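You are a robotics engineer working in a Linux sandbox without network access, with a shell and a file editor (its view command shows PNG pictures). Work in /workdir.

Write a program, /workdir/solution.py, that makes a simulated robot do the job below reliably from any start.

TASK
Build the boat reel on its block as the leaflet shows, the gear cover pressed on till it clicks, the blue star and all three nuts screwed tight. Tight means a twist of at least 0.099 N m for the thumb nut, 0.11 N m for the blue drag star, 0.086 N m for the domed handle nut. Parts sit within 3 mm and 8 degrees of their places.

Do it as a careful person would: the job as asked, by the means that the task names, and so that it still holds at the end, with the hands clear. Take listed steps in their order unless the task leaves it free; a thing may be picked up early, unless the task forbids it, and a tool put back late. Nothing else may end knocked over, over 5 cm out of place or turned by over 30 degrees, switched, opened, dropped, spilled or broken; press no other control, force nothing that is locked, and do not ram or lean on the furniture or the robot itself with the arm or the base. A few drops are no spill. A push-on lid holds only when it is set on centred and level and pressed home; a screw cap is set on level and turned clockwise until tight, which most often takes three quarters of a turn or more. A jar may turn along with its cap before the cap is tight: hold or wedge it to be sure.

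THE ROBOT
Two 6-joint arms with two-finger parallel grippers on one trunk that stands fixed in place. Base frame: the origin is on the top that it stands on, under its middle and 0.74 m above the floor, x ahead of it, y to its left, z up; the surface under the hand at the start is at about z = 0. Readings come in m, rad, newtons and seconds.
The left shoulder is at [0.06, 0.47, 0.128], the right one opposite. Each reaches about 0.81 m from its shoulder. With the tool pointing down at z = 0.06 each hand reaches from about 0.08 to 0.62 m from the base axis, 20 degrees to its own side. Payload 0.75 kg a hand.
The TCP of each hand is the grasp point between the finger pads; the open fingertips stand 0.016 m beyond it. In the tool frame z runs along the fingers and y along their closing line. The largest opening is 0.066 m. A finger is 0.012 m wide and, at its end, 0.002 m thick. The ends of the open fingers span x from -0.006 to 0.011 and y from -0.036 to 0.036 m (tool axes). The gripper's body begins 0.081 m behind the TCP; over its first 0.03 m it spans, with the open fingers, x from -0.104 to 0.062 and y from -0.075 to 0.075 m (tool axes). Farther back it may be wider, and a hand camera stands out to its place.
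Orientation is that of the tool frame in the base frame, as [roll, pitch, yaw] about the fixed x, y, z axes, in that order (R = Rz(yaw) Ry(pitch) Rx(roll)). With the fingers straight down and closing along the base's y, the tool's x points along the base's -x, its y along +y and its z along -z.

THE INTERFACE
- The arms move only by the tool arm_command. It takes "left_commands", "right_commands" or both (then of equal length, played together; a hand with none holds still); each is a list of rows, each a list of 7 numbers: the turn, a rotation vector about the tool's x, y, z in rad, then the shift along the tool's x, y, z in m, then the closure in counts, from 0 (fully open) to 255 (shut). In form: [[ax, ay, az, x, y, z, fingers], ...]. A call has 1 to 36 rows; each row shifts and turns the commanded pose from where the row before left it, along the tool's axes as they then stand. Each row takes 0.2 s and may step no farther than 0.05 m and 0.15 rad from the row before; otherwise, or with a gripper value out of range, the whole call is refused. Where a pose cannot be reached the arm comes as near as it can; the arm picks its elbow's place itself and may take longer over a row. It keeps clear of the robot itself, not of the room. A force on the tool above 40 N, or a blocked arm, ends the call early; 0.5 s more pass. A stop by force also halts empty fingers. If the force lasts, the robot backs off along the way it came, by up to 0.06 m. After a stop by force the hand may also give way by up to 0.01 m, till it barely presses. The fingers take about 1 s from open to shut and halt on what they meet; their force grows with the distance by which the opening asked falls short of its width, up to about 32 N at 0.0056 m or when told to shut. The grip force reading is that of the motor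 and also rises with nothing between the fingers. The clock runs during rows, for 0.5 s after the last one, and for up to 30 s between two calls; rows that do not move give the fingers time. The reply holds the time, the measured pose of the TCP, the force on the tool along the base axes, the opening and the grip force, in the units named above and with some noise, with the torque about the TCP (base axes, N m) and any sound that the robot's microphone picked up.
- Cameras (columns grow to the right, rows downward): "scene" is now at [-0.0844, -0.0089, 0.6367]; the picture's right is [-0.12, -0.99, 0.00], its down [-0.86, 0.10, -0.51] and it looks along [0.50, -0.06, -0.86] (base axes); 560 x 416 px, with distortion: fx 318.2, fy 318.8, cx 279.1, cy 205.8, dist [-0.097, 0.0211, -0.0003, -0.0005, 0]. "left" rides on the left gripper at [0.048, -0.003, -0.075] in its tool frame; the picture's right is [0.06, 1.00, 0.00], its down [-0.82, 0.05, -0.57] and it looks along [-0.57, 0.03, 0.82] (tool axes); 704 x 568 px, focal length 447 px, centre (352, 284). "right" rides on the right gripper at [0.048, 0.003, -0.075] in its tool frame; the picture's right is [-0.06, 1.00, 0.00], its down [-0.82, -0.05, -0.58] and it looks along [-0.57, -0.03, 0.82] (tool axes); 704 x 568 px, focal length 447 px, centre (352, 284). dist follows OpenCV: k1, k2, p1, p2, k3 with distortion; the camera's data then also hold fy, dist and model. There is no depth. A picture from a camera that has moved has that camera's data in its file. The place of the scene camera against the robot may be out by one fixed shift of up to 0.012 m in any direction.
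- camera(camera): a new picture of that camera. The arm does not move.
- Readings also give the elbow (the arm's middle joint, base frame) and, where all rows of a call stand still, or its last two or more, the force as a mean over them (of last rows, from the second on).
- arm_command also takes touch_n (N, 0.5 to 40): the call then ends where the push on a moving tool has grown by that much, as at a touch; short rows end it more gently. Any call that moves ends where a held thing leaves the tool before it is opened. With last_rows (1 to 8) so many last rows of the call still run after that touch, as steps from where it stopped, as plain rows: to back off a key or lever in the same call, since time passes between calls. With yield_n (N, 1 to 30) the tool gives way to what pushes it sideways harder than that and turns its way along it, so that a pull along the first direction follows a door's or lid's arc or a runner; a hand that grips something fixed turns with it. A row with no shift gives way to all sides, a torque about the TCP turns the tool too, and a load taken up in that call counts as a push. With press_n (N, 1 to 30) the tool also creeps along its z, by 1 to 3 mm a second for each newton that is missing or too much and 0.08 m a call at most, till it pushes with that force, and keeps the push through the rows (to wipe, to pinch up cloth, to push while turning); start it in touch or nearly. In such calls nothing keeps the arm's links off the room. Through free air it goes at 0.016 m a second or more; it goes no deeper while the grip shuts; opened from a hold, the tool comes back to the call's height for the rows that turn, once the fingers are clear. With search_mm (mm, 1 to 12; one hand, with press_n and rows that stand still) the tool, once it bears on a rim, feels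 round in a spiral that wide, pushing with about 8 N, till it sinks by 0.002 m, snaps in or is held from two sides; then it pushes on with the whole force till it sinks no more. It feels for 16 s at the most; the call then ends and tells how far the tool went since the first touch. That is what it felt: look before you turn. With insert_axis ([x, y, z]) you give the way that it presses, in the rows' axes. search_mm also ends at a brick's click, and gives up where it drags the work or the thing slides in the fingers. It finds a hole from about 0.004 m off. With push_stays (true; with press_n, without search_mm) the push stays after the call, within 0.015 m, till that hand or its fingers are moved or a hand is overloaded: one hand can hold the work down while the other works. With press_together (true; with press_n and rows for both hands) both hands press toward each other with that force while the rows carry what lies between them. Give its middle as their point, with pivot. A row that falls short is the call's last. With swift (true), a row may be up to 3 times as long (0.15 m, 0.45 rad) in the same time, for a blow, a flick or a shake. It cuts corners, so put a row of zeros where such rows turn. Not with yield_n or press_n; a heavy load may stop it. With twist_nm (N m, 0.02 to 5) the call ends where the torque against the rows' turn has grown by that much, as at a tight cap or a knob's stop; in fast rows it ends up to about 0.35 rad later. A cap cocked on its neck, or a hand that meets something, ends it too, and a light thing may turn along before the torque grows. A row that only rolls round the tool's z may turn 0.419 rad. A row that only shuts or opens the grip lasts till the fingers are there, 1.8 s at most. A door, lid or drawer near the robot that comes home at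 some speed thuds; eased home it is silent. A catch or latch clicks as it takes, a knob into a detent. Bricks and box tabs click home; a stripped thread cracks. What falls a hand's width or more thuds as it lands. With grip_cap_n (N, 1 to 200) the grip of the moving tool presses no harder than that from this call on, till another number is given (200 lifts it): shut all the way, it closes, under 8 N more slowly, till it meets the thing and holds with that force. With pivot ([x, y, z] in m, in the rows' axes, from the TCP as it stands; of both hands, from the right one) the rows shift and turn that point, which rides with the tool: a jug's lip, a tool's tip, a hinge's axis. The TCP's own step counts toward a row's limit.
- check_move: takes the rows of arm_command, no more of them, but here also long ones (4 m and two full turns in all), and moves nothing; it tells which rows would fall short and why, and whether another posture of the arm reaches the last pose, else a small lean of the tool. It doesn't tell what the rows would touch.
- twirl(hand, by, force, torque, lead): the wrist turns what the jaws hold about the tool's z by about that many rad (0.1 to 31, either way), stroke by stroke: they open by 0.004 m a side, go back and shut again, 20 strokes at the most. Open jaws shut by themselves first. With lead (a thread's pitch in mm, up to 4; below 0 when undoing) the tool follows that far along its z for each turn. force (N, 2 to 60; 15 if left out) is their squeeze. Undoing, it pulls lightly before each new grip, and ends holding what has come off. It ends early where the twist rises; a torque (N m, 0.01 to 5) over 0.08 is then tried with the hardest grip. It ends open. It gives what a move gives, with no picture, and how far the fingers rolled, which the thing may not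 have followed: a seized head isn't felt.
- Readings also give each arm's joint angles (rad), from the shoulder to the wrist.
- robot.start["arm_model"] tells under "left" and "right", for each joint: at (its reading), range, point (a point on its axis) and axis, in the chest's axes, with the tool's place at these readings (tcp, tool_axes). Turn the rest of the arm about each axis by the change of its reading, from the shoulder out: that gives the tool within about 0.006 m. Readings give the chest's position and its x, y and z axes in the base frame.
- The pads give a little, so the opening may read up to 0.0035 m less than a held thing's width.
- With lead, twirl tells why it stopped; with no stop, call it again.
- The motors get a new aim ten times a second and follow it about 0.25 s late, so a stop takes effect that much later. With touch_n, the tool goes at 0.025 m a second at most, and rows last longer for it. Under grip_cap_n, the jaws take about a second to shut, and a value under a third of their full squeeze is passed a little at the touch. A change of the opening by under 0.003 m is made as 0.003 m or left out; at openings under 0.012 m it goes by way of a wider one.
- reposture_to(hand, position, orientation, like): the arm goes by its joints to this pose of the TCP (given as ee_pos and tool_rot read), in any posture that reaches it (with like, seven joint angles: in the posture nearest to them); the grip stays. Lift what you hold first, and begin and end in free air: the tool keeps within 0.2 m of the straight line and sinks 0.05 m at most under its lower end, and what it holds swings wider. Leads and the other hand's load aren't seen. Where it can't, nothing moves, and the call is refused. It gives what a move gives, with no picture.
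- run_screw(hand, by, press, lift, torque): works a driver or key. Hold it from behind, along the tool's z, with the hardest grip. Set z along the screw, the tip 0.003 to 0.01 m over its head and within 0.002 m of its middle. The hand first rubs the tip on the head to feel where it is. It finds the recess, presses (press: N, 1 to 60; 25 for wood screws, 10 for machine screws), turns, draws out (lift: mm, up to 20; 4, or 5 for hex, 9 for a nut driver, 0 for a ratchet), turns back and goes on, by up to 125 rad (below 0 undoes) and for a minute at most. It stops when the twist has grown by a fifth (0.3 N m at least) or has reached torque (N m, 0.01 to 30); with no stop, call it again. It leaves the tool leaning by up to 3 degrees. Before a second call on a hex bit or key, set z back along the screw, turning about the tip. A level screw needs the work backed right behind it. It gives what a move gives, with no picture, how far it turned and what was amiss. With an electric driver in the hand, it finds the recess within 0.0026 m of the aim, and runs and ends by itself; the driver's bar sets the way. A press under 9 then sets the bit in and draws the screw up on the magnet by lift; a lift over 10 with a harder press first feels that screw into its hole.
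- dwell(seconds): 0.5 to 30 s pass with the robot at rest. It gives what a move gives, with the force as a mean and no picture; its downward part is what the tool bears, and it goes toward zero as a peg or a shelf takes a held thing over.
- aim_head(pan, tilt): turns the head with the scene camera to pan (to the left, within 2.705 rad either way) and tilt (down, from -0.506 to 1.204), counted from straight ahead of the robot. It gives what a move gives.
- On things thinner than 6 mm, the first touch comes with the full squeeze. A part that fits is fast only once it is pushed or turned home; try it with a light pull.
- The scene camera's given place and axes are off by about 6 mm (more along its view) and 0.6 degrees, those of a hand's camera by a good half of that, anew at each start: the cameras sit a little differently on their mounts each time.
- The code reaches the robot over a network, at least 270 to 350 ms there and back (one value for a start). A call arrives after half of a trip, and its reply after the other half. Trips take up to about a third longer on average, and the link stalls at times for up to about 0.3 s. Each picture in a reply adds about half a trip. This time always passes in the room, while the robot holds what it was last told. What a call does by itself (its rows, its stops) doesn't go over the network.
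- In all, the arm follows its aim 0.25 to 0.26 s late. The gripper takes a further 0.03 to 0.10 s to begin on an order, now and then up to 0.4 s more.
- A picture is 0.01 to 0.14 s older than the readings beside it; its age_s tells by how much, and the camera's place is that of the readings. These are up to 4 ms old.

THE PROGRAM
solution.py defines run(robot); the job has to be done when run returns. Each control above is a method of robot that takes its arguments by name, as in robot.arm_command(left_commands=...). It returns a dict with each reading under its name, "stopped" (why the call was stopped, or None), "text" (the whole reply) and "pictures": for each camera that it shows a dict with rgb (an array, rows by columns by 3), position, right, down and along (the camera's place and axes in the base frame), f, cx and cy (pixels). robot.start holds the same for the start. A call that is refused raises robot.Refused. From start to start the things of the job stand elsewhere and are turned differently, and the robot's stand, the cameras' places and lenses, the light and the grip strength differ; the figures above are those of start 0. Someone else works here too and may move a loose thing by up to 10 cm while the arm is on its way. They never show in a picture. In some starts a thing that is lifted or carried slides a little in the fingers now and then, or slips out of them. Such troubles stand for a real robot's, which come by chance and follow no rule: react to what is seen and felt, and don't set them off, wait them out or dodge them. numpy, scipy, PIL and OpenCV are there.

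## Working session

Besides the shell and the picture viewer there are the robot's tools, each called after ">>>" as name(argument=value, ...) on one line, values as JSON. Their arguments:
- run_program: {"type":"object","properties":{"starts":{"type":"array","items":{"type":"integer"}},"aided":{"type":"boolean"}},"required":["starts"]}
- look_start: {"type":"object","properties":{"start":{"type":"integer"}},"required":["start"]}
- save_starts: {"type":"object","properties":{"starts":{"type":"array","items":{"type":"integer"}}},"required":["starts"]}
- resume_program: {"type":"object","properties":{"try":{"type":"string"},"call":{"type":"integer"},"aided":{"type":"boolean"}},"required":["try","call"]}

Start 0 reads:
t: 0.0
left_ee_pos: [0.3347, 0.1117, 0.2325]
left_tool_rot: [3.129, -0.009, 3.136]
left_ft_force: [-0.4, -0.1, 0.3]
left_moment: [0.04, 0.02, -0.02]
left_finger_gap: 0.066
left_finger_force: 0.1
left_joint angles: [0.918, 0.346, 0.0, 1.084, 0.0, 1.728, 0.911]
left_elbow: [0.1561, 0.3452, 0.39]
right_ee_pos: [0.3223, -0.145, 0.2711]
right_tool_rot: [-3.131, -0.009, -3.136]
right_ft_force: [-0.8, -0.9, -0.8]
right_moment: [0.03, -0.03, 0.01]
right_finger_gap: 0.066
right_finger_force: 0.0
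right_joint angles: [0.892, 0.234, 0.0, 1.119, 0.0, 1.803, 0.887]
right_elbow: [0.1399, -0.3711, 0.4061]
chest position: [-0.0, 0.0001, 0.128]
chest axes: [[1.0, 0.0, 0.0], [0.0, 1.0, 0.0], [0.0, 0.0, 1.0]]
head pan, tilt: [-0.115, 1.04]
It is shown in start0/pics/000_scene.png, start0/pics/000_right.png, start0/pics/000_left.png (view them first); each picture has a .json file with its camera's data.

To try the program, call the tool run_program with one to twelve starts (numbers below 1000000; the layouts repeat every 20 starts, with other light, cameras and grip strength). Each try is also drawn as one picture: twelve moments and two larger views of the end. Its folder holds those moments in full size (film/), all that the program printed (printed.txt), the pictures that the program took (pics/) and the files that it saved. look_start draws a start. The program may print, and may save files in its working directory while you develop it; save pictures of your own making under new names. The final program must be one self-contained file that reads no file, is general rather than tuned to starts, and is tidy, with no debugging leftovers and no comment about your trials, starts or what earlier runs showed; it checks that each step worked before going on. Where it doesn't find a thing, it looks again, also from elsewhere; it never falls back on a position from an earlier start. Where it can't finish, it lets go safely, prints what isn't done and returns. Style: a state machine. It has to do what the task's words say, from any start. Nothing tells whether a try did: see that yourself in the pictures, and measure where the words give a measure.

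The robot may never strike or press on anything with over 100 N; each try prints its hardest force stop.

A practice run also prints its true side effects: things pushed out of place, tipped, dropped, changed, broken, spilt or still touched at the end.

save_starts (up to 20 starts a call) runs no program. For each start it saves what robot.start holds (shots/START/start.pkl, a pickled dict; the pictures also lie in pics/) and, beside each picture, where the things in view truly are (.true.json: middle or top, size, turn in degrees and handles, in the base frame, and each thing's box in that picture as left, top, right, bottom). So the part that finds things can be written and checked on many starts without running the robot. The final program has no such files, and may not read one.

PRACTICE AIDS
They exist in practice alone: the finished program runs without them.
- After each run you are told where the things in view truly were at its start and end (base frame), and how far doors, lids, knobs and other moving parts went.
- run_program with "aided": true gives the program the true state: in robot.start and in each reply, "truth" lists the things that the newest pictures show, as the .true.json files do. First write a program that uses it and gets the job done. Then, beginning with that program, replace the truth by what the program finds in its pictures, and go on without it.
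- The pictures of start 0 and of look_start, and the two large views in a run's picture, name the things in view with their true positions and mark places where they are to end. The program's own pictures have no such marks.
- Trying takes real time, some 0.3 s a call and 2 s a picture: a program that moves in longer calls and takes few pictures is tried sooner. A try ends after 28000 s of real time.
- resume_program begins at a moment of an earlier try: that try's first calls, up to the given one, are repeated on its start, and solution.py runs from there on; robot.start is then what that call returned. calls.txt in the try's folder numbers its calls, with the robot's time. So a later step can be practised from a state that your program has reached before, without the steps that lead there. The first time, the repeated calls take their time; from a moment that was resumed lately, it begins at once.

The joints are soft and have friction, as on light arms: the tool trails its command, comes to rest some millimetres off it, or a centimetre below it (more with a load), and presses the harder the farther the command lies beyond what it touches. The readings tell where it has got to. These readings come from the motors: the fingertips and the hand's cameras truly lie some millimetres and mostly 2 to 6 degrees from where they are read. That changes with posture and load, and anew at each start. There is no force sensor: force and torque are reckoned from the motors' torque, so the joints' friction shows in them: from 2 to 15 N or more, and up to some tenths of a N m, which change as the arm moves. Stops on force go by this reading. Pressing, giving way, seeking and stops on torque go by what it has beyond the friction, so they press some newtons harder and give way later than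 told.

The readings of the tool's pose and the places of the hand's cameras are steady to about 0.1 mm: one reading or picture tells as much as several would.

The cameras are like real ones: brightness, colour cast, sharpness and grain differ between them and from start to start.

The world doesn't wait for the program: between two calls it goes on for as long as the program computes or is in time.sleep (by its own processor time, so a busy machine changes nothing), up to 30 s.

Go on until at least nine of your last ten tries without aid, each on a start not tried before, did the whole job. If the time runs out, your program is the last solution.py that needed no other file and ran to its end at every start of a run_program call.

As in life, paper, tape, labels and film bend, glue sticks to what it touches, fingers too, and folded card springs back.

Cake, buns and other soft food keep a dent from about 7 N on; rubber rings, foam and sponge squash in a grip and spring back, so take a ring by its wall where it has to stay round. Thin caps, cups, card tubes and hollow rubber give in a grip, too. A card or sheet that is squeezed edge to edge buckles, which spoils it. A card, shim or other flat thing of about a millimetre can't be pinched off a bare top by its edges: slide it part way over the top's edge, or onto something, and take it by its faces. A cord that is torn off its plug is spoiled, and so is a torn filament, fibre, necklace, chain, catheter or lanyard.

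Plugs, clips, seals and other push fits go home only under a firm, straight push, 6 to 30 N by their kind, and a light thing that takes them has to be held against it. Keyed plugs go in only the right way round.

```bash
cd /workdir; ls -laR . | head -50; cat start0/pics/*.json; nproc; free -g; python3 -c "import numpy, scipy, cv2, PIL; print(numpy.__version__, scipy.__version__, cv2.__version__, PIL.__version__)"; python3 --version; pip list 2>/dev/null
```

```text
.:
total 16
drwxr-xr-x  4 agent agent 4096 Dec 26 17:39 .
drwxr-xr-x 22 root  root  4096 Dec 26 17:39 ..
drwxr-xr-x  2 agent agent 4096 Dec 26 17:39 pics
drwxr-xr-x  3 agent agent 4096 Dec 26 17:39 start0

./pics:
total 8
drwxr-xr-x 2 agent agent 4096 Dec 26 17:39 .
drwxr-xr-x 4 agent agent 4096 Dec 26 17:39 ..

./start0:
total 12
drwxr-xr-x 3 agent agent 4096 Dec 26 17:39 .
drwxr-xr-x 4 agent agent 4096 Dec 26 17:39 ..
drwxr-xr-x 2 agent agent 4096 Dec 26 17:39 pics

./start0/pics:
total 1512
drwxr-xr-x 2 agent agent   4096 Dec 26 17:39 .
drwxr-xr-x 3 agent agent   4096 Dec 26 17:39 ..
-rw-r--r-- 1 agent agent    197 Jan  1  1970 000_left.json
-rw-r--r-- 1 agent agent 552073 Jan  1  1970 000_left.png
-rw-r--r-- 1 agent agent    200 Jan  1  1970 000_right.json
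-rw-r--r-- 1 agent agent 598185 Jan  1  1970 000_right.png
-rw-r--r-- 1 agent agent    280 Jan  1  1970 000_scene.json
-rw-r--r-- 1 agent agent 369309 Jan  1  1970 000_scene.png
{"position": [0.2877, 0.1076, 0.3071], "right": [-0.0541, 0.9984, 0.0131], "down": [0.8231, 0.0371, 0.5667], "along": [0.5653, 0.0414, -0.8238], "f": 447.2, "cx": 352.0, "cy": 284.0, "age_s": 0.04}{"position": [0.2751, -0.142, 0.3458], "right": [0.0551, 0.9985, -0.0115], "down": [0.8227, -0.0389, 0.5671], "along": [0.5658, -0.0407, -0.8236], "f": 447.2, "cx": 352.0, "cy": 284.0, "age_s": 0.042}{"position": [-0.0844, -0.0089, 0.6367], "right": [-0.1157, -0.9933, 0.0], "down": [-0.8564, 0.0997, -0.5066], "along": [0.5032, -0.0586, -0.8622], "f": 318.2, "cx": 279.1, "cy": 205.8, "fy": 318.8, "dist": [-0.097, 0.0211, -0.0003, -0.0005, 0], "model": "radial", "age_s": 0.028}2
               total        used        free      shared  buff/cache   available
Mem:               3           0           3           0           0           3
Swap:              0           0           0
2.3.5 1.16.1 4.12.0 12.3.0
Python 3.13.15
```

View /workdir/start0/pics/000_scene.png

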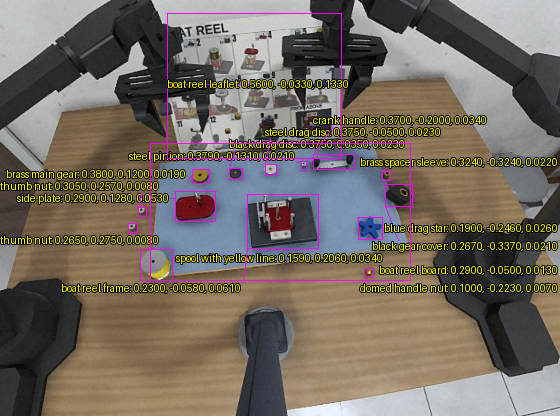

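View /workdir/start0/pics/000_right.png

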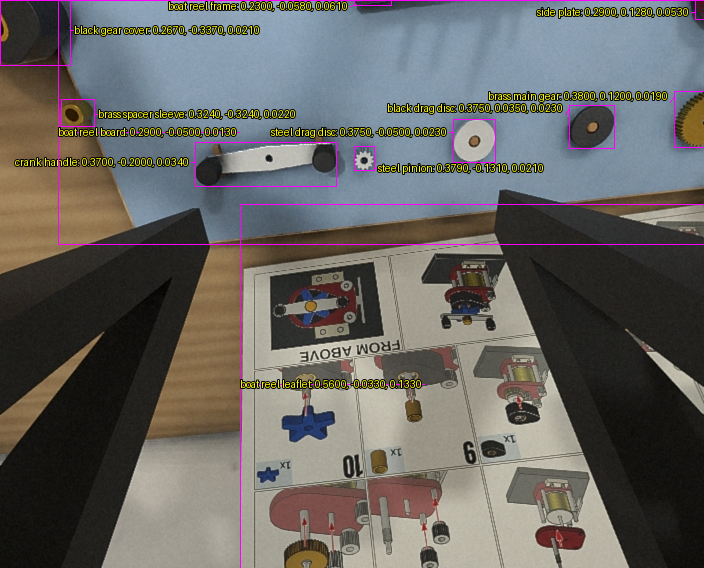

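View /workdir/start0/pics/000_left.png

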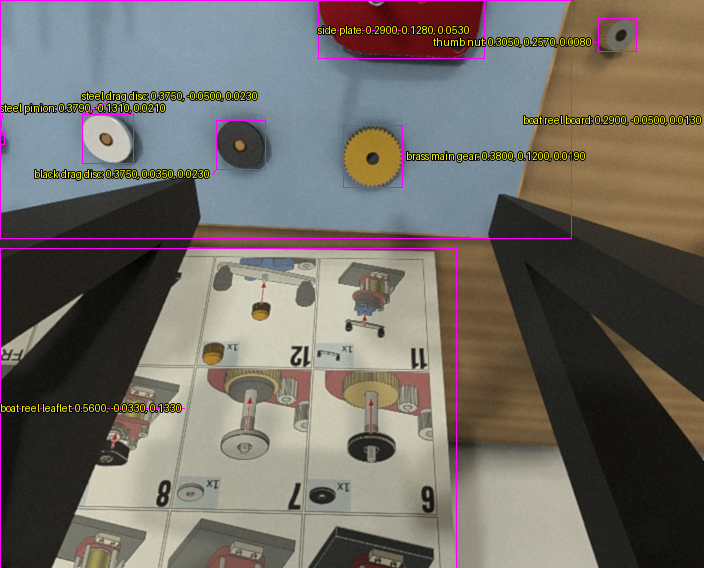

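>>> save_starts(starts=[0,1,2,3,4,5,6,7,8,9,10,11,12,13,14,15,16,17,18,19])

```text
shots/0: start.pkl, pics/000_scene.true.json, pics/000_right.true.json, pics/000_left.true.json
shots/1: start.pkl, pics/000_scene.true.json, pics/000_right.true.json, pics/000_left.true.json
shots/2: start.pkl, pics/000_scene.true.json, pics/000_right.true.json, pics/000_left.true.json
shots/3: start.pkl, pics/000_scene.true.json, pics/000_right.true.json, pics/000_left.true.json
shots/4: start.pkl, pics/000_scene.true.json, pics/000_right.true.json, pics/000_left.true.json
shots/5: start.pkl, pics/000_scene.true.json, pics/000_right.true.json, pics/000_left.true.json
shots/6: start.pkl, pics/000_scene.true.json, pics/000_right.true.json, pics/000_left.true.json
shots/7: start.pkl, pics/000_scene.true.json, pics/000_right.true.json, pics/000_left.true.json
shots/8: start.pkl, pics/000_scene.true.json, pics/000_right.true.json, pics/000_left.true.json
shots/9: start.pkl, pics/000_scene.true.json, pics/000_right.true.json, pics/000_left.true.json
shots/10: start.pkl, pics/000_scene.true.json, pics/000_right.true.json, pics/000_left.true.json
shots/11: start.pkl, pics/000_scene.true.json, pics/000_right.true.json, pics/000_left.true.json
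shots/12: start.pkl, pics/000_scene.true.json, pics/000_right.true.json, pics/000_left.true.json
shots/13: start.pkl, pics/000_scene.true.json, pics/000_right.true.json, pics/000_left.true.json
shots/14: start.pkl, pics/000_scene.true.json, pics/000_right.true.json, pics/000_left.true.json
shots/15: start.pkl, pics/000_scene.true.json, pics/000_right.true.json, pics/000_left.true.json
shots/16: start.pkl, pics/000_scene.true.json, pics/000_right.true.json, pics/000_left.true.json
shots/17: start.pkl, pics/000_scene.true.json, pics/000_right.true.json, pics/000_left.true.json
shots/18: start.pkl, pics/000_scene.true.json, pics/000_right.true.json, pics/000_left.true.json
shots/19: start.pkl, pics/000_scene.true.json, pics/000_right.true.json, pics/000_left.true.json
```

```bash
cd /workdir; ls -la shots/0 shots/0/pics; cat shots/0/pics/000_scene.true.json; echo; python3 -c "
import pickle
d=pickle.load(open('shots/0/start.pkl','rb'))
for k,v in d.items():
    if k=='pictures':
        for c,p in v.items(): print(c,{a:(b if a!='rgb' else b.shape) for a,b in p.items()})
    else: print(repr(k),repr(v))
"
```

```text
shots/0:
total 3044
drwxr-xr-x  3 agent agent    4096 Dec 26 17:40 .
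drwxr-xr-x 22 agent agent    4096 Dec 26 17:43 ..
drwxr-xr-x  2 agent agent    4096 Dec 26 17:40 pics
-rw-r--r--  1 agent agent 3102924 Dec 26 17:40 start.pkl

shots/0/pics:
total 1544
drwxr-xr-x 2 agent agent   4096 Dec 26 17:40 .
drwxr-xr-x 3 agent agent   4096 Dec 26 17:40 ..
-rw-r--r-- 1 agent agent    197 Jan  1  1970 000_left.json
-rw-r--r-- 1 agent agent 571511 Jan  1  1970 000_left.png
-rw-r--r-- 1 agent agent   2570 Jan  1  1970 000_left.true.json
-rw-r--r-- 1 agent agent    200 Jan  1  1970 000_right.json
-rw-r--r-- 1 agent agent 611551 Jan  1  1970 000_right.png
-rw-r--r-- 1 agent agent   2653 Jan  1  1970 000_right.true.json
-rw-r--r-- 1 agent agent    280 Jan  1  1970 000_scene.json
-rw-r--r-- 1 agent agent 356832 Jan  1  1970 000_scene.png
-rw-r--r-- 1 agent agent   2817 Jan  1  1970 000_scene.true.json
{"time_s": 0.0, "things": [{"name": "spool with yellow line", "centre": [0.159, 0.206, 0.034], "size": [0.049, 0.049, 0.04], "yaw": 8.0, "tilt": 0, "foot_top_z": [0.014, 0.054], "box": [140, 249, 172, 280]}, {"name": "side plate", "centre": [0.29, 0.128, 0.053], "size": [0.086, 0.057, 0.064], "yaw": -90.0, "tilt": 0, "foot_top_z": [0.021, 0.085], "box": [175, 191, 215, 221]}, {"name": "steel pinion", "centre": [0.379, -0.131, 0.021], "size": [0.013, 0.013, 0.013], "yaw": 68.0, "tilt": 0, "foot_top_z": [0.014, 0.027], "box": [301, 161, 306, 170]}, {"name": "brass main gear", "centre": [0.38, 0.12, 0.019], "size": [0.036, 0.036, 0.009], "yaw": -90.0, "tilt": 0, "foot_top_z": [0.014, 0.023], "box": [192, 169, 209, 183]}, {"name": "black drag disc", "centre": [0.375, 0.035, 0.023], "size": [0.03, 0.03, 0.004], "yaw": -90.0, "tilt": 0, "foot_top_z": [0.021, 0.025], "box": [229, 168, 242, 179]}, {"name": "steel drag disc", "centre": [0.375, -0.05, 0.023], "size":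 [0.03, 0.03, 0.004], "yaw": -90.0, "tilt": 0, "foot_top_z": [0.021, 0.025], "box": [265, 164, 276, 175]}, {"name": "brass spacer sleeve", "centre": [0.324, -0.324, 0.022], "size": [0.014, 0.014, 0.016], "yaw": -74.0, "tilt": 0, "foot_top_z": [0.014, 0.03], "box": [382, 171, 390, 180]}, {"name": "crank handle", "centre": [0.37, -0.2, 0.034], "size": [0.098, 0.017, 0.026], "yaw": -90.0, "tilt": 0, "foot_top_z": [0.021, 0.048], "box": [313, 154, 354, 169]}, {"name": "thumb nut", "centre": [0.305, 0.257, 0.008], "size": [0.016, 0.016, 0.015], "yaw": -80.0, "tilt": 0, "foot_top_z": [0.0, 0.015], "box": [138, 207, 146, 216]}, {"name": "thumb nut", "centre": [0.265, 0.275, 0.008], "size": [0.016, 0.016, 0.015], "yaw": -56.0, "tilt": 0, "foot_top_z": [0.0, 0.015], "box": [128, 223, 137, 232]}, {"name": "black gear cover", "centre": [0.267, -0.337, 0.021], "size": [0.06, 0.047, 0.022], "yaw": -90.0, "tilt": 22, "foot_top_z": [0.0, 0.042], "box": [385, 184, 412, 206]}, {"name": "blue drag star", "centre": [0.19, -0.246, 0.026], "size": [0.049, 0.051, 0.009], "yaw": -90.0, "tilt": 0, "foot_top_z": [0.021, 0.03], "box": [358, 217, 382, 239]}, {"name": "domed handle nut", "centre": [0.1, -0.223, 0.007], "size": [0.016, 0.016, 0.014], "yaw": -4.0, "tilt": 0, "foot_top_z": [0.0, 0.014], "box": [364, 268, 373, 277]}, {"name": "boat reel frame", "centre": [0.23, -0.058, 0.061], "size": [0.14, 0.104, 0.093], "yaw": -90.0, "tilt": 0, "foot_top_z": [0.014, 0.107], "box": [247, 194, 318, 248]}, {"name": "boat reel board", "centre": [0.29, -0.05, 0.013], "size": [0.55, 0.3, 0.025], "yaw": -90.0, "tilt": 0, "foot_top_z": [0.0, 0.025], "box": [150, 143, 410, 280]}, {"name": "boat reel leaflet", "centre": [0.56, -0.033, 0.133], "size": [0.42, 0.193, 0.265], "yaw": -88.0, "tilt": 0, "foot_top_z":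 [0.0, 0.265], "box": [167, 13, 341, 158]}]}
'stopped' None
'text' 't: 0.0\nleft_ee_pos: [0.3347, 0.1117, 0.2325]\nleft_tool_rot: [3.129, -0.009, 3.136]\nleft_ft_force: [-0.4, -0.1, 0.3]\nleft_moment: [0.04, 0.02, -0.02]\nleft_finger_gap: 0.066\nleft_finger_force: 0.1\nleft_joint angles: [0.918, 0.346, 0.0, 1.084, 0.0, 1.728, 0.911]\nleft_elbow: [0.1561, 0.3452, 0.39]\nright_ee_pos: [0.3223, -0.145, 0.2711]\nright_tool_rot: [-3.131, -0.009, -3.136]\nright_ft_force: [-0.8, -0.9, -0.8]\nright_moment: [0.03, -0.03, 0.01]\nright_finger_gap: 0.066\nright_finger_force: 0.0\nright_joint angles: [0.892, 0.234, 0.0, 1.119, 0.0, 1.803, 0.887]\nright_elbow: [0.1399, -0.3711, 0.4061]\nchest position: [-0.0, 0.0001, 0.128]\nchest axes: [[1.0, 0.0, 0.0], [0.0, 1.0, 0.0], [0.0, 0.0, 1.0]]\nhead pan, tilt: [-0.115, 1.04]'
't' 0.0
'left_ee_pos' [0.3347, 0.1117, 0.2325]
'left_tool_rot' [3.129, -0.009, 3.136]
'left_ft_force' [-0.4, -0.1, 0.3]
'left_moment' [0.04, 0.02, -0.02]
'left_finger_gap' 0.066
'left_finger_force' 0.1
'left_joint angles' [0.918, 0.346, 0.0, 1.084, 0.0, 1.728, 0.911]
'left_elbow' [0.1561, 0.3452, 0.39]
'right_ee_pos' [0.3223, -0.145, 0.2711]
'right_tool_rot' [-3.131, -0.009, -3.136]
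'right_ft_force' [-0.8, -0.9, -0.8]
'right_moment' [0.03, -0.03, 0.01]
'right_finger_gap' 0.066
'right_finger_force' 0.0
'right_joint angles' [0.892, 0.234, 0.0, 1.119, 0.0, 1.803, 0.887]
'right_elbow' [0.1399, -0.3711, 0.4061]
'chest position' [-0.0, 0.0001, 0.128]
'chest axes' [[1.0, 0.0, 0.0], [0.0, 1.0, 0.0], [0.0, 0.0, 1.0]]
'head pan, tilt' [-0.115, 1.04]
scene {'position': array([-0.0844, -0.0089,  0.6367]), 'right': array([-0.1157, -0.9933,  0.    ]), 'down': array([-0.8564,  0.0997, -0.5066]), 'along': array([ 0.5032, -0.0586, -0.8622]), 'f': 318.2, 'cx': 279.1, 'cy': 205.8, 'fy': 318.8, 'dist': array([-0.097 ,  0.0211, -0.0003, -0.0005,  0.    ]), 'model': 'radial', 'age_s': 0.028, 'rgb': (416, 560, 3)}
right {'position': array([ 0.2751, -0.142 ,  0.3458]), 'right': array([ 0.0551,  0.9985, -0.0115]), 'down': array([ 0.8227, -0.0389,  0.5671]), 'along': array([ 0.5658, -0.0407, -0.8236]), 'f': 447.2, 'cx': 352.0, 'cy': 284.0, 'age_s': 0.042, 'rgb': (568, 704, 3)}
left {'position': array([0.2877, 0.1076, 0.3071]), 'right': array([-0.0541,  0.9984,  0.0131]), 'down': array([0.8231, 0.0371, 0.5667]), 'along': array([ 0.5653,  0.0414, -0.8238]), 'f': 447.2, 'cx': 352.0, 'cy': 284.0, 'age_s': 0.04, 'rgb': (568, 704, 3)}
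'arm_model' {'left': {'at': [0.91752, 0.3454, 0.0, 1.08455, -0.00035, 1.7277, 0.91124], 'range': [[-3.05433, 3.05433], [-1.81514, 1.22173], [0.0, 0.0], [0.03491, 3.10669], [-3.05433, 3.05433], [-1.8326, 2.19911], [-3.05433, 3.05433]], 'point': [[0.06, 0.47, -0.048], [0.06, 0.47, 0.0], [0.06, 0.47, 0.0], [0.1558, 0.3448, 0.2621], [0.2762, 0.1876, 0.2902], [0.3364, 0.109, 0.3042], [0.3354, 0.1103, 0.1995]], 'axis': [[0.0, 0.0, -1.0], [0.7941, 0.6078, 0.0], [0.0, 0.0, 0.0], [0.7941, 0.6078, 0.0], [-0.6018, 0.7862, -0.1403], [0.794, 0.6079, 0.0003], [0.0096, -0.0131, 0.9999]], 'slides': [False, False, False, False, False, False, False], 'tcp': [0.3345, 0.1116, 0.1045], 'tool_axes': [[-0.9999, 0.0052, 0.0089], [0.0054, 0.9999, 0.013], [-0.0088, 0.0131, -0.9999]]}, 'right': {'at': [0.89204, 0.2344, 0.0, 1.11893, 0.00035, 1.80223, 0.88593], 'range': [[-3.05433, 3.05433], [-1.81514, 1.22173], [0.0, 0.0], [0.03491, 3.10669], [-3.05433, 3.05433], [-1.8326, 2.19911], [-3.05433, 3.05433]], 'point': [[0.06, -0.47, -0.048], [0.06, -0.47, 0.0], [0.06, -0.47, 0.0], [0.1401, -0.3707, 0.278], [0.2627, -0.2187, 0.3212], [0.324, -0.1427, 0.3428], [0.3231, -0.1438, 0.238]], 'axis': [[0.0, 0.0, 1.0], [-0.7784, 0.6278, 0.0], [0.0, 0.0, 0.0], [-0.7784, 0.6278, 0.0], [0.613, 0.76, 0.2159], [-0.7784, 0.6277, 0.0004], [-0.009, -0.0106, -0.9999]], 'slides': [False, False, False, False, False, False, False], 'tcp': [0.3223, -0.1448, 0.143], 'tool_axes': [[-1.0, -0.0053, 0.0083], [-0.0054, 0.9999, -0.0105], [-0.0082, -0.0105, -0.9999]]}}
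```

>>> look_start(start=1)

```text
t: 0.0
left_ee_pos: [0.3545, 0.2202, 0.2335]
left_tool_rot: [3.133, -0.013, 3.14]
left_ft_force: [0.0, 0.0, 0.2]
left_moment: [0.0, -0.07, 0.0]
left_finger_gap: 0.066
left_finger_force: 0.1
left_joint angles: [0.703, 0.101, 0.0, 1.428, 0.002, 1.628, 0.7]
left_elbow: [0.128, 0.4119, 0.4199]
right_ee_pos: [0.2787, -0.0742, 0.2703]
right_tool_rot: [-3.128, -0.005, -3.138]
right_ft_force: [0.3, 0.2, -0.6]
right_moment: [0.04, 0.0, -0.01]
right_finger_gap: 0.066
right_finger_force: 0.1
right_joint angles: [1.066, 0.384, 0.0, 0.895, 0.0, 1.876, 1.063]
right_elbow: [0.141, -0.323, 0.3839]
chest position: [-0.0002, -0.0002, 0.1279]
chest axes: [[1.0, 0.0, 0.0], [0.0, 1.0, 0.0], [0.0, 0.0, 1.0]]
head pan, tilt: [0.161, 0.988]
pictures: runs/002_start1/pics/000_scene.png, runs/002_start1/pics/000_right.png, runs/002_start1/pics/000_left.png
```

```bash
cd /workdir; python3 -c "
from PIL import Image
W=Image.new('RGB',(560*4,416*3))
for i in range(12):
    W.paste(Image.open(f'shots/{i}/pics/000_scene.png'),((i%4)*560,(i//4)*416))
W.save('pics/m1.png')
"
python3 -c "
import json
for s in range(20):
    T=json.load(open(f'shots/{s}/pics/000_scene.true.json'))['things']
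    print('--',s,len(T))
    for t in T: print('  %-24s'%t['name'],t['centre'],t['size'],t['yaw'],t['tilt'],t['foot_top_z'])
" | head -180
```

```text
-- 0 16
  spool with yellow line   [0.159, 0.206, 0.034] [0.049, 0.049, 0.04] 8.0 0 [0.014, 0.054]
  side plate               [0.29, 0.128, 0.053] [0.086, 0.057, 0.064] -90.0 0 [0.021, 0.085]
  steel pinion             [0.379, -0.131, 0.021] [0.013, 0.013, 0.013] 68.0 0 [0.014, 0.027]
  brass main gear          [0.38, 0.12, 0.019] [0.036, 0.036, 0.009] -90.0 0 [0.014, 0.023]
  black drag disc          [0.375, 0.035, 0.023] [0.03, 0.03, 0.004] -90.0 0 [0.021, 0.025]
  steel drag disc          [0.375, -0.05, 0.023] [0.03, 0.03, 0.004] -90.0 0 [0.021, 0.025]
  brass spacer sleeve      [0.324, -0.324, 0.022] [0.014, 0.014, 0.016] -74.0 0 [0.014, 0.03]
  crank handle             [0.37, -0.2, 0.034] [0.098, 0.017, 0.026] -90.0 0 [0.021, 0.048]
  thumb nut                [0.305, 0.257, 0.008] [0.016, 0.016, 0.015] -80.0 0 [0.0, 0.015]
  thumb nut                [0.265, 0.275, 0.008] [0.016, 0.016, 0.015] -56.0 0 [0.0, 0.015]
  black gear cover         [0.267, -0.337, 0.021] [0.06, 0.047, 0.022] -90.0 22 [0.0, 0.042]
  blue drag star           [0.19, -0.246, 0.026] [0.049, 0.051, 0.009] -90.0 0 [0.021, 0.03]
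  domed handle nut         [0.1, -0.223, 0.007] [0.016, 0.016, 0.014] -4.0 0 [0.0, 0.014]
  boat reel frame          [0.23, -0.058, 0.061] [0.14, 0.104, 0.093] -90.0 0 [0.014, 0.107]
  boat reel board          [0.29, -0.05, 0.013] [0.55, 0.3, 0.025] -90.0 0 [0.0, 0.025]
  boat reel leaflet        [0.56, -0.033, 0.133] [0.42, 0.193, 0.265] -88.0 0 [0.0, 0.265]
-- 1 16
  spool with yellow line   [0.269, 0.352, 0.026] [0.049, 0.049, 0.04] 131.0 18 [-0.003, 0.056]
  side plate               [0.29, 0.228, 0.053] [0.086, 0.057, 0.064] -90.0 0 [0.021, 0.085]
  steel pinion             [0.339, 0.032, 0.021] [0.013, 0.013, 0.013] 171.0 0 [0.014, 0.027]
  brass main gear          [0.38, 0.22, 0.019] [0.036, 0.036, 0.009] -90.0 0 [0.014, 0.023]
  black drag disc          [0.375, 0.135, 0.023] [0.03, 0.03, 0.004] -90.0 0 [0.021, 0.025]
  steel drag disc          [0.375, 0.05, 0.023] [0.03, 0.03, 0.004] -90.0 0 [0.021, 0.025]
  brass spacer sleeve      [0.238, -0.244, 0.008] [0.014, 0.014, 0.016] 63.0 0 [0.0, 0.016]
  crank handle             [0.37, -0.1, 0.034] [0.098, 0.017, 0.026] -90.0 0 [0.021, 0.048]
  thumb nut                [0.336, 0.335, 0.007] [0.016, 0.016, 0.015] 180.0 90 [-0.003, 0.018]
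  thumb nut                [0.435, 0.295, 0.022] [0.016, 0.016, 0.015] -167.0 0 [0.014, 0.029]
  black gear cover         [0.375, -0.216, 0.025] [0.06, 0.047, 0.022] 93.0 0 [0.014, 0.036]
  blue drag star           [0.19, -0.146, 0.026] [0.049, 0.051, 0.009] -90.0 0 [0.021, 0.03]
  domed handle nut         [0.3, -0.248, 0.007] [0.016, 0.016, 0.014] 158.0 0 [0.0, 0.014]
  boat reel frame          [0.23, 0.042, 0.061] [0.14, 0.104, 0.093] -90.0 0 [0.014, 0.107]
  boat reel board          [0.29, 0.05, 0.013] [0.55, 0.3, 0.025] -90.0 0 [0.0, 0.025]
  boat reel leaflet        [0.565, 0.049, 0.133] [0.42, 0.193, 0.265] -88.0 0 [0.0, 0.265]
-- 2 16
  spool with yellow line   [0.113, 0.278, 0.026] [0.049, 0.049, 0.04] -108.0 18 [-0.002, 0.055]
  side plate               [0.29, 0.178, 0.053] [0.086, 0.057, 0.064] -90.0 0 [0.021, 0.085]
  steel pinion             [0.356, -0.069, 0.021] [0.013, 0.013, 0.013] -148.0 0 [0.014, 0.027]
  brass main gear          [0.38, 0.17, 0.019] [0.036, 0.036, 0.009] -90.0 0 [0.014, 0.023]
  black drag disc          [0.375, 0.085, 0.023] [0.03, 0.03, 0.004] -90.0 0 [0.021, 0.025]
  steel drag disc          [0.375, 0.0, 0.023] [0.03, 0.03, 0.004] -90.0 0 [0.021, 0.025]
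  brass spacer sleeve      [0.303, -0.262, 0.022] [0.014, 0.014, 0.016] -141.0 0 [0.014, 0.03]
  crank handle             [0.37, -0.15, 0.034] [0.098, 0.017, 0.026] -90.0 0 [0.021, 0.048]
  thumb nut                [0.234, 0.274, 0.022] [0.016, 0.016, 0.015] -179.0 0 [0.014, 0.029]
  thumb nut                [0.423, 0.152, 0.022] [0.016, 0.016, 0.015] -40.0 0 [0.014, 0.029]
  black gear cover         [0.213, -0.305, 0.011] [0.06, 0.047, 0.022] 161.0 0 [0.0, 0.022]
  blue drag star           [0.19, -0.196, 0.026] [0.049, 0.051, 0.009] -90.0 0 [0.021, 0.03]
  domed handle nut         [0.122, -0.196, 0.007] [0.016, 0.016, 0.014] 45.0 0 [0.0, 0.014]
  boat reel frame          [0.23, -0.008, 0.061] [0.14, 0.104, 0.093] -90.0 0 [0.014, 0.107]
  boat reel board          [0.29, 0.0, 0.013] [0.55, 0.3, 0.025] -90.0 0 [0.0, 0.025]
  boat reel leaflet        [0.572, 0.016, 0.133] [0.42, 0.193, 0.265] -89.0 0 [0.0, 0.265]
-- 3 14
  spool with yellow line   [0.141, 0.334, 0.02] [0.049, 0.049, 0.04] 88.0 0 [0.0, 0.04]
  side plate               [0.24, 0.178, 0.053] [0.086, 0.057, 0.064] -90.0 0 [0.021, 0.085]
  steel pinion             [0.3, 0.049, 0.021] [0.013, 0.013, 0.013] 58.0 0 [0.014, 0.027]
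  brass main gear          [0.33, 0.17, 0.019] [0.036, 0.036, 0.009] -90.0 0 [0.014, 0.023]
  black drag disc          [0.325, 0.085, 0.023] [0.03, 0.03, 0.004] -90.0 0 [0.021, 0.025]
  steel drag disc          [0.325, 0.0, 0.023] [0.03, 0.03, 0.004] -90.0 0 [0.021, 0.025]
  brass spacer sleeve      [0.169, 0.085, 0.022] [0.014, 0.014, 0.016] 119.0 0 [0.014, 0.03]
  crank handle             [0.32, -0.15, 0.034] [0.098, 0.017, 0.026] -90.0 0 [0.021, 0.048]
  thumb nut                [0.072, -0.122, 0.008] [0.016, 0.016, 0.015] -120.0 0 [0.0, 0.015]
  thumb nut                [0.12, 0.303, 0.008] [0.016, 0.016, 0.015] -149.0 180 [0.0, 0.015]
  black gear cover         [0.263, -0.303, 0.018] [0.06, 0.047, 0.022] 103.0 14 [-0.001, 0.037]
  blue drag star           [0.14, -0.196, 0.026] [0.049, 0.051, 0.009] -90.0 0 [0.021, 0.03]
  domed handle nut         [0.093, -0.078, 0.021] [0.016, 0.016, 0.014] -177.0 0 [0.014, 0.028]
  boat reel leaflet        [0.518, -0.056, 0.133] [0.42, 0.193, 0.265] -93.0 0 [0.0, 0.265]
-- 4 13
  spool with yellow line   [0.062, 0.232, 0.02] [0.049, 0.049, 0.04] 111.0 0 [0.0, 0.04]
  side plate               [0.24, 0.178, 0.053] [0.086, 0.057, 0.064] -90.0 0 [0.021, 0.085]
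  steel pinion             [0.362, 0.102, 0.021] [0.013, 0.013, 0.013] 124.0 0 [0.014, 0.027]
  brass main gear          [0.33, 0.17, 0.019] [0.036, 0.036, 0.009] -90.0 0 [0.014, 0.023]
  black drag disc          [0.325, 0.085, 0.023] [0.03, 0.03, 0.004] -90.0 0 [0.021, 0.025]
  steel drag disc          [0.325, 0.0, 0.023] [0.03, 0.03, 0.004] -90.0 0 [0.021, 0.025]
  brass spacer sleeve      [0.095, 0.15, 0.022] [0.014, 0.014, 0.016] -58.0 0 [0.014, 0.03]
  crank handle             [0.32, -0.15, 0.034] [0.098, 0.017, 0.026] -90.0 0 [0.021, 0.048]
  thumb nut                [0.21, 0.321, 0.008] [0.016, 0.016, 0.015] 101.0 0 [0.0, 0.015]
  thumb nut                [0.423, 0.04, 0.008] [0.016, 0.016, 0.015] 64.0 180 [0.0, 0.015]
  black gear cover         [0.171, -0.283, 0.022] [0.06, 0.047, 0.022] 62.0 25 [-0.003, 0.048]
  blue drag star           [0.14, -0.196, 0.026] [0.049, 0.051, 0.009] -90.0 0 [0.021, 0.03]
  domed handle nut         [0.091, -0.026, 0.021] [0.016, 0.016, 0.014] -139.0 0 [0.014, 0.028]
-- 5 16
  spool with yellow line   [0.234, 0.262, 0.02] [0.049, 0.049, 0.04] 136.0 0 [0.0, 0.04]
  side plate               [0.29, 0.128, 0.053] [0.086, 0.057, 0.064] -90.0 0 [0.021, 0.085]
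  steel pinion             [0.412, -0.086, 0.021] [0.013, 0.013, 0.013] -72.0 0 [0.014, 0.027]
  brass main gear          [0.38, 0.12, 0.019] [0.036, 0.036, 0.009] -90.0 0 [0.014, 0.023]
  black drag disc          [0.375, 0.035, 0.023] [0.03, 0.03, 0.004] -90.0 0 [0.021, 0.025]
  steel drag disc          [0.375, -0.05, 0.023] [0.03, 0.03, 0.004] -90.0 0 [0.021, 0.025]
  brass spacer sleeve      [0.272, -0.231, 0.022] [0.014, 0.014, 0.016] -118.0 0 [0.014, 0.03]
  crank handle             [0.37, -0.2, 0.034] [0.098, 0.017, 0.026] -90.0 0 [0.021, 0.048]
  thumb nut                [0.3, 0.215, 0.022] [0.016, 0.016, 0.015] 178.0 0 [0.014, 0.029]
  thumb nut                [0.426, 0.076, 0.022] [0.016, 0.016, 0.015] -134.0 0 [0.014, 0.029]
  black gear cover         [0.096, -0.22, 0.011] [0.06, 0.047, 0.022] -29.0 0 [0.0, 0.022]
  blue drag star           [0.19, -0.246, 0.026] [0.049, 0.051, 0.009] -90.0 0 [0.021, 0.03]
  domed handle nut         [0.428, -0.219, 0.021] [0.016, 0.016, 0.014] 153.0 0 [0.014, 0.028]
  boat reel frame          [0.23, -0.058, 0.061] [0.14, 0.104, 0.093] -90.0 0 [0.014, 0.107]
  boat reel board          [0.29, -0.05, 0.013] [0.55, 0.3, 0.025] -90.0 0 [0.0, 0.025]
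  boat reel leaflet        [0.561, -0.103, 0.133] [0.42, 0.193, 0.265] -91.0 0 [0.0, 0.265]
-- 6 16
  spool with yellow line   [0.145, 0.175, 0.034] [0.049, 0.049, 0.04] -90.0 0 [0.014, 0.054]
  side plate               [0.24, 0.228, 0.053] [0.086, 0.057, 0.064] -90.0 0 [0.021, 0.085]
  steel pinion             [0.285, 0.107, 0.021] [0.013, 0.013, 0.013] 125.0 0 [0.014, 0.027]
  brass main gear          [0.33, 0.22, 0.019] [0.036, 0.036, 0.009] -90.0 0 [0.014, 0.023]
  black drag disc          [0.325, 0.135, 0.023] [0.03, 0.03, 0.004] -90.0 0 [0.021, 0.025]
  steel drag disc          [0.325, 0.05, 0.023] [0.03, 0.03, 0.004] -90.0 0 [0.021, 0.025]
  brass spacer sleeve      [0.267, -0.246, 0.008] [0.014, 0.014, 0.016] 61.0 0 [0.0, 0.016]
  crank handle             [0.32, -0.1, 0.034] [0.098, 0.017, 0.026] -90.0 0 [0.021, 0.048]
  thumb nut                [0.276, 0.309, 0.022] [0.016, 0.016, 0.015] 153.0 0 [0.014, 0.029]
  thumb nut                [0.08, 0.319, 0.007] [0.016, 0.016, 0.015] -88.0 90 [-0.003, 0.018]
  black gear cover         [0.061, -0.182, 0.018] [0.06, 0.047, 0.022] 175.0 14 [0.0, 0.036]
  blue drag star           [0.14, -0.146, 0.026] [0.049, 0.051, 0.009] -90.0 0 [0.021, 0.03]
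  domed handle nut         [0.213, -0.237, 0.007] [0.016, 0.016, 0.014] -130.0 0 [0.0, 0.014]
  boat reel leaflet        [0.51, -0.001, 0.133] [0.42, 0.193, 0.265] -90.0 0 [0.0, 0.265]
  boat reel board          [0.24, 0.05, 0.013] [0.55, 0.3, 0.025] -90.0 0 [0.0, 0.025]
  boat reel frame          [0.18, 0.042, 0.061] [0.14, 0.104, 0.093] -90.0 0 [0.014, 0.107]
-- 7 16
  spool with yellow line   [0.111, 0.158, 0.034] [0.049, 0.049, 0.04] 142.0 0 [0.014, 0.054]
  side plate               [0.24, 0.178, 0.053] [0.086, 0.057, 0.064] -90.0 0 [0.021, 0.085]
  steel pinion             [0.289, 0.037, 0.021] [0.013, 0.013, 0.013] -51.0 0 [0.014, 0.027]
  brass main gear          [0.33, 0.17, 0.019] [0.036, 0.036, 0.009] -90.0 0 [0.014, 0.023]
  black drag disc          [0.325, 0.085, 0.023] [0.03, 0.03, 0.004] -90.0 0 [0.021, 0.025]
  steel drag disc          [0.325, 0.0, 0.023] [0.03, 0.03, 0.004] -90.0 0 [0.021, 0.025]
  brass spacer sleeve      [0.085, -0.285, 0.007] [0.014, 0.014, 0.016] -27.0 90 [-0.003, 0.016]
  crank handle             [0.32, -0.15, 0.034] [0.098, 0.017, 0.026] -90.0 0 [0.021, 0.048]
  thumb nut                [0.338, 0.249, 0.022] [0.016, 0.016, 0.015] -150.0 0 [0.014, 0.029]
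  thumb nut                [0.074, 0.272, 0.008] [0.016, 0.016, 0.015] -29.0 0 [0.0, 0.015]
  black gear cover         [0.277, -0.295, 0.019] [0.06, 0.047, 0.022] -40.0 18 [-0.003, 0.041]
  blue drag star           [0.14, -0.196, 0.026] [0.049, 0.051, 0.009] -90.0 0 [0.021, 0.03]
  domed handle nut         [0.219, -0.137, 0.021] [0.016, 0.016, 0.014] -18.0 0 [0.014, 0.028]
  boat reel leaflet        [0.518, 0.056, 0.133] [0.42, 0.193, 0.265] -94.0 0 [0.0, 0.265]
  boat reel board          [0.24, 0.0, 0.013] [0.55, 0.3, 0.025] -90.0 0 [0.0, 0.025]
  boat reel frame          [0.18, -0.008, 0.061] [0.14, 0.104, 0.093] -90.0 0 [0.014, 0.107]
-- 8 16
  spool with yellow line   [0.045, -0.122, 0.02] [0.049, 0.049, 0.04] 92.0 0 [0.0, 0.04]
  side plate               [0.24, 0.228, 0.053] [0.086, 0.057, 0.064] -90.0 0 [0.021, 0.085]
  steel pinion             [0.255, 0.15, 0.021] [0.013, 0.013, 0.013] -90.0 0 [0.014, 0.027]
  brass main gear          [0.33, 0.22, 0.019] [0.036, 0.036, 0.009] -90.0 0 [0.014, 0.023]
  black drag disc          [0.325, 0.135, 0.023] [0.03, 0.03, 0.004] -90.0 0 [0.021, 0.025]
  steel drag disc          [0.325, 0.05, 0.023] [0.03, 0.03, 0.004] -90.0 0 [0.021, 0.025]
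  brass spacer sleeve      [0.114, -0.195, 0.022] [0.014, 0.014, 0.016] 120.0 0 [0.014, 0.03]
  crank handle             [0.32, -0.1, 0.034] [0.098, 0.017, 0.026] -90.0 0 [0.021, 0.048]
  thumb nut                [0.366, 0.102, 0.022] [0.016, 0.016, 0.015] -37.0 0 [0.014, 0.029]
  thumb nut                [0.059, 0.273, 0.008] [0.016, 0.016, 0.015] 66.0 180 [0.0, 0.015]
  black gear cover         [0.374, -0.132, 0.025] [0.06, 0.047, 0.022] -85.0 0 [0.014, 0.036]
  blue drag star           [0.14, -0.146, 0.026] [0.049, 0.051, 0.009] -90.0 0 [0.021, 0.03]
  domed handle nut         [0.248, -0.115, 0.021] [0.016, 0.016, 0.014] -156.0 0 [0.014, 0.028]
  boat reel leaflet        [0.52, 0.047, 0.133] [0.42, 0.193, 0.265] -89.0 0 [0.0, 0.265]
  boat reel board          [0.24, 0.05, 0.013] [0.55, 0.3, 0.025] -90.0 0 [0.0, 0.025]
  boat reel frame          [0.18, 0.042, 0.061] [0.14, 0.104, 0.093] -90.0 0 [0.014, 0.107]
-- 9 16
  spool with yellow line   [0.356, 0.252, 0.034] [0.049, 0.049, 0.04] 134.0 0 [0.014, 0.054]
  side plate               [0.24, 0.178, 0.053] [0.086, 0.057, 0.064] -90.0 0 [0.021, 0.085]
  steel pinion             [0.36, 0.049, 0.021] [0.013, 0.013, 0.013] 8.0 0 [0.014, 0.027]
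  brass main gear          [0.33, 0.17, 0.019] [0.036, 0.036, 0.009] -90.0 0 [0.014, 0.023]
  black drag disc          [0.325, 0.085, 0.023] [0.03, 0.03, 0.004] -90.0 0 [0.021, 0.025]
  steel drag disc          [0.325, 0.0, 0.023] [0.03, 0.03, 0.004] -90.0 0 [0.021, 0.025]
  brass spacer sleeve      [0.351, -0.218, 0.022] [0.014, 0.014, 0.016] 159.0 0 [0.014, 0.03]
  crank handle             [0.32, -0.15, 0.034] [0.098, 0.017, 0.026] -90.0 0 [0.021, 0.048]
  thumb nut                [0.124, 0.314, 0.008] [0.016, 0.016, 0.015] -153.0 0 [0.0, 0.015]
  thumb nut                [0.201, 0.297, 0.008] [0.016, 0.016, 0.015] -128.0 0 [0.0, 0.015]
  black gear cover         [0.135, -0.288, 0.02] [0.06, 0.047, 0.022] 54.0 22 [-0.004, 0.045]
  blue drag star           [0.14, -0.196, 0.026] [0.049, 0.051, 0.009] -90.0 0 [0.021, 0.03]
  domed handle nut         [0.197, -0.32, 0.007] [0.016, 0.016, 0.014] 60.0 0 [0.0, 0.014]
  boat reel leaflet        [0.525, -0.061, 0.133] [0.42, 0.193, 0.265] -92.0 0 [0.0, 0.265]
  boat reel board          [0.24, 0.0, 0.013] [0.55, 0.3, 0.025] -90.0 0 [0.0, 0.025]
  boat reel frame          [0.18, -0.008, 0.061] [0.14, 0.104, 0.093] -90.0 0 [0.014, 0.107]
-- 10 16
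  spool with yellow line   [0.108, 0.193, 0.034] [0.049, 0.049, 0.04] -117.0 0 [0.014, 0.054]
  side plate               [0.24, 0.228, 0.053] [0.086, 0.057, 0.064] -90.0 0 [0.021, 0.085]
  steel pinion             [0.365, -0.026, 0.021] [0.013, 0.013, 0.013] -38.0 0 [0.014, 0.027]
  brass main gear          [0.33, 0.22, 0.019] [0.036, 0.036, 0.009] -90.0 0 [0.014, 0.023]
  black drag disc          [0.325, 0.135, 0.023] [0.03, 0.03, 0.004] -90.0 0 [0.021, 0.025]
  steel drag disc          [0.325, 0.05, 0.023] [0.03, 0.03, 0.004] -90.0 0 [0.021, 0.025]
  brass spacer sleeve      [0.094, -0.049, 0.022] [0.014, 0.014, 0.016] -100.0 0 [0.014, 0.03]
  crank handle             [0.32, -0.1, 0.034] [0.098, 0.017, 0.026] -90.0 0 [0.021, 0.048]
  thumb nut                [0.249, 0.348, 0.007] [0.016, 0.016, 0.015] -180.0 90 [-0.003, 0.018]
  thumb nut                [0.371, 0.153, 0.022] [0.016, 0.016, 0.015] -162.0 0 [0.014, 0.029]
  black gear cover         [0.12, -0.241, 0.02] [0.06, 0.047, 0.022] 43.0 22 [-0.005, 0.044]
  blue drag star           [0.14, -0.146, 0.026] [0.049, 0.051, 0.009] -90.0 0 [0.021, 0.03]
  domed handle nut         [0.226, -0.098, 0.021] [0.016, 0.016, 0.014] 46.0 0 [0.014, 0.028]
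  boat reel frame          [0.18, 0.042, 0.061] [0.14, 0.104, 0.093] -90.0 0 [0.014, 0.107]Traceback (most recent call last):
  File "<string>", line 6, in <module>
    for t in T: print('  %-24s'%t['name'],t['centre'],t['size'],t['yaw'],t['tilt'],t['foot_top_z'])
                ~~~~~^^^^^^^^^^^^^^^^^^^^^^^^^^^^^^^^^^^^^^^^^^^^^^^^^^^^^^^^^^^^^^^^^^^^^^^^^^^^^^
BrokenPipeError: [Errno 32] Broken pipe
```

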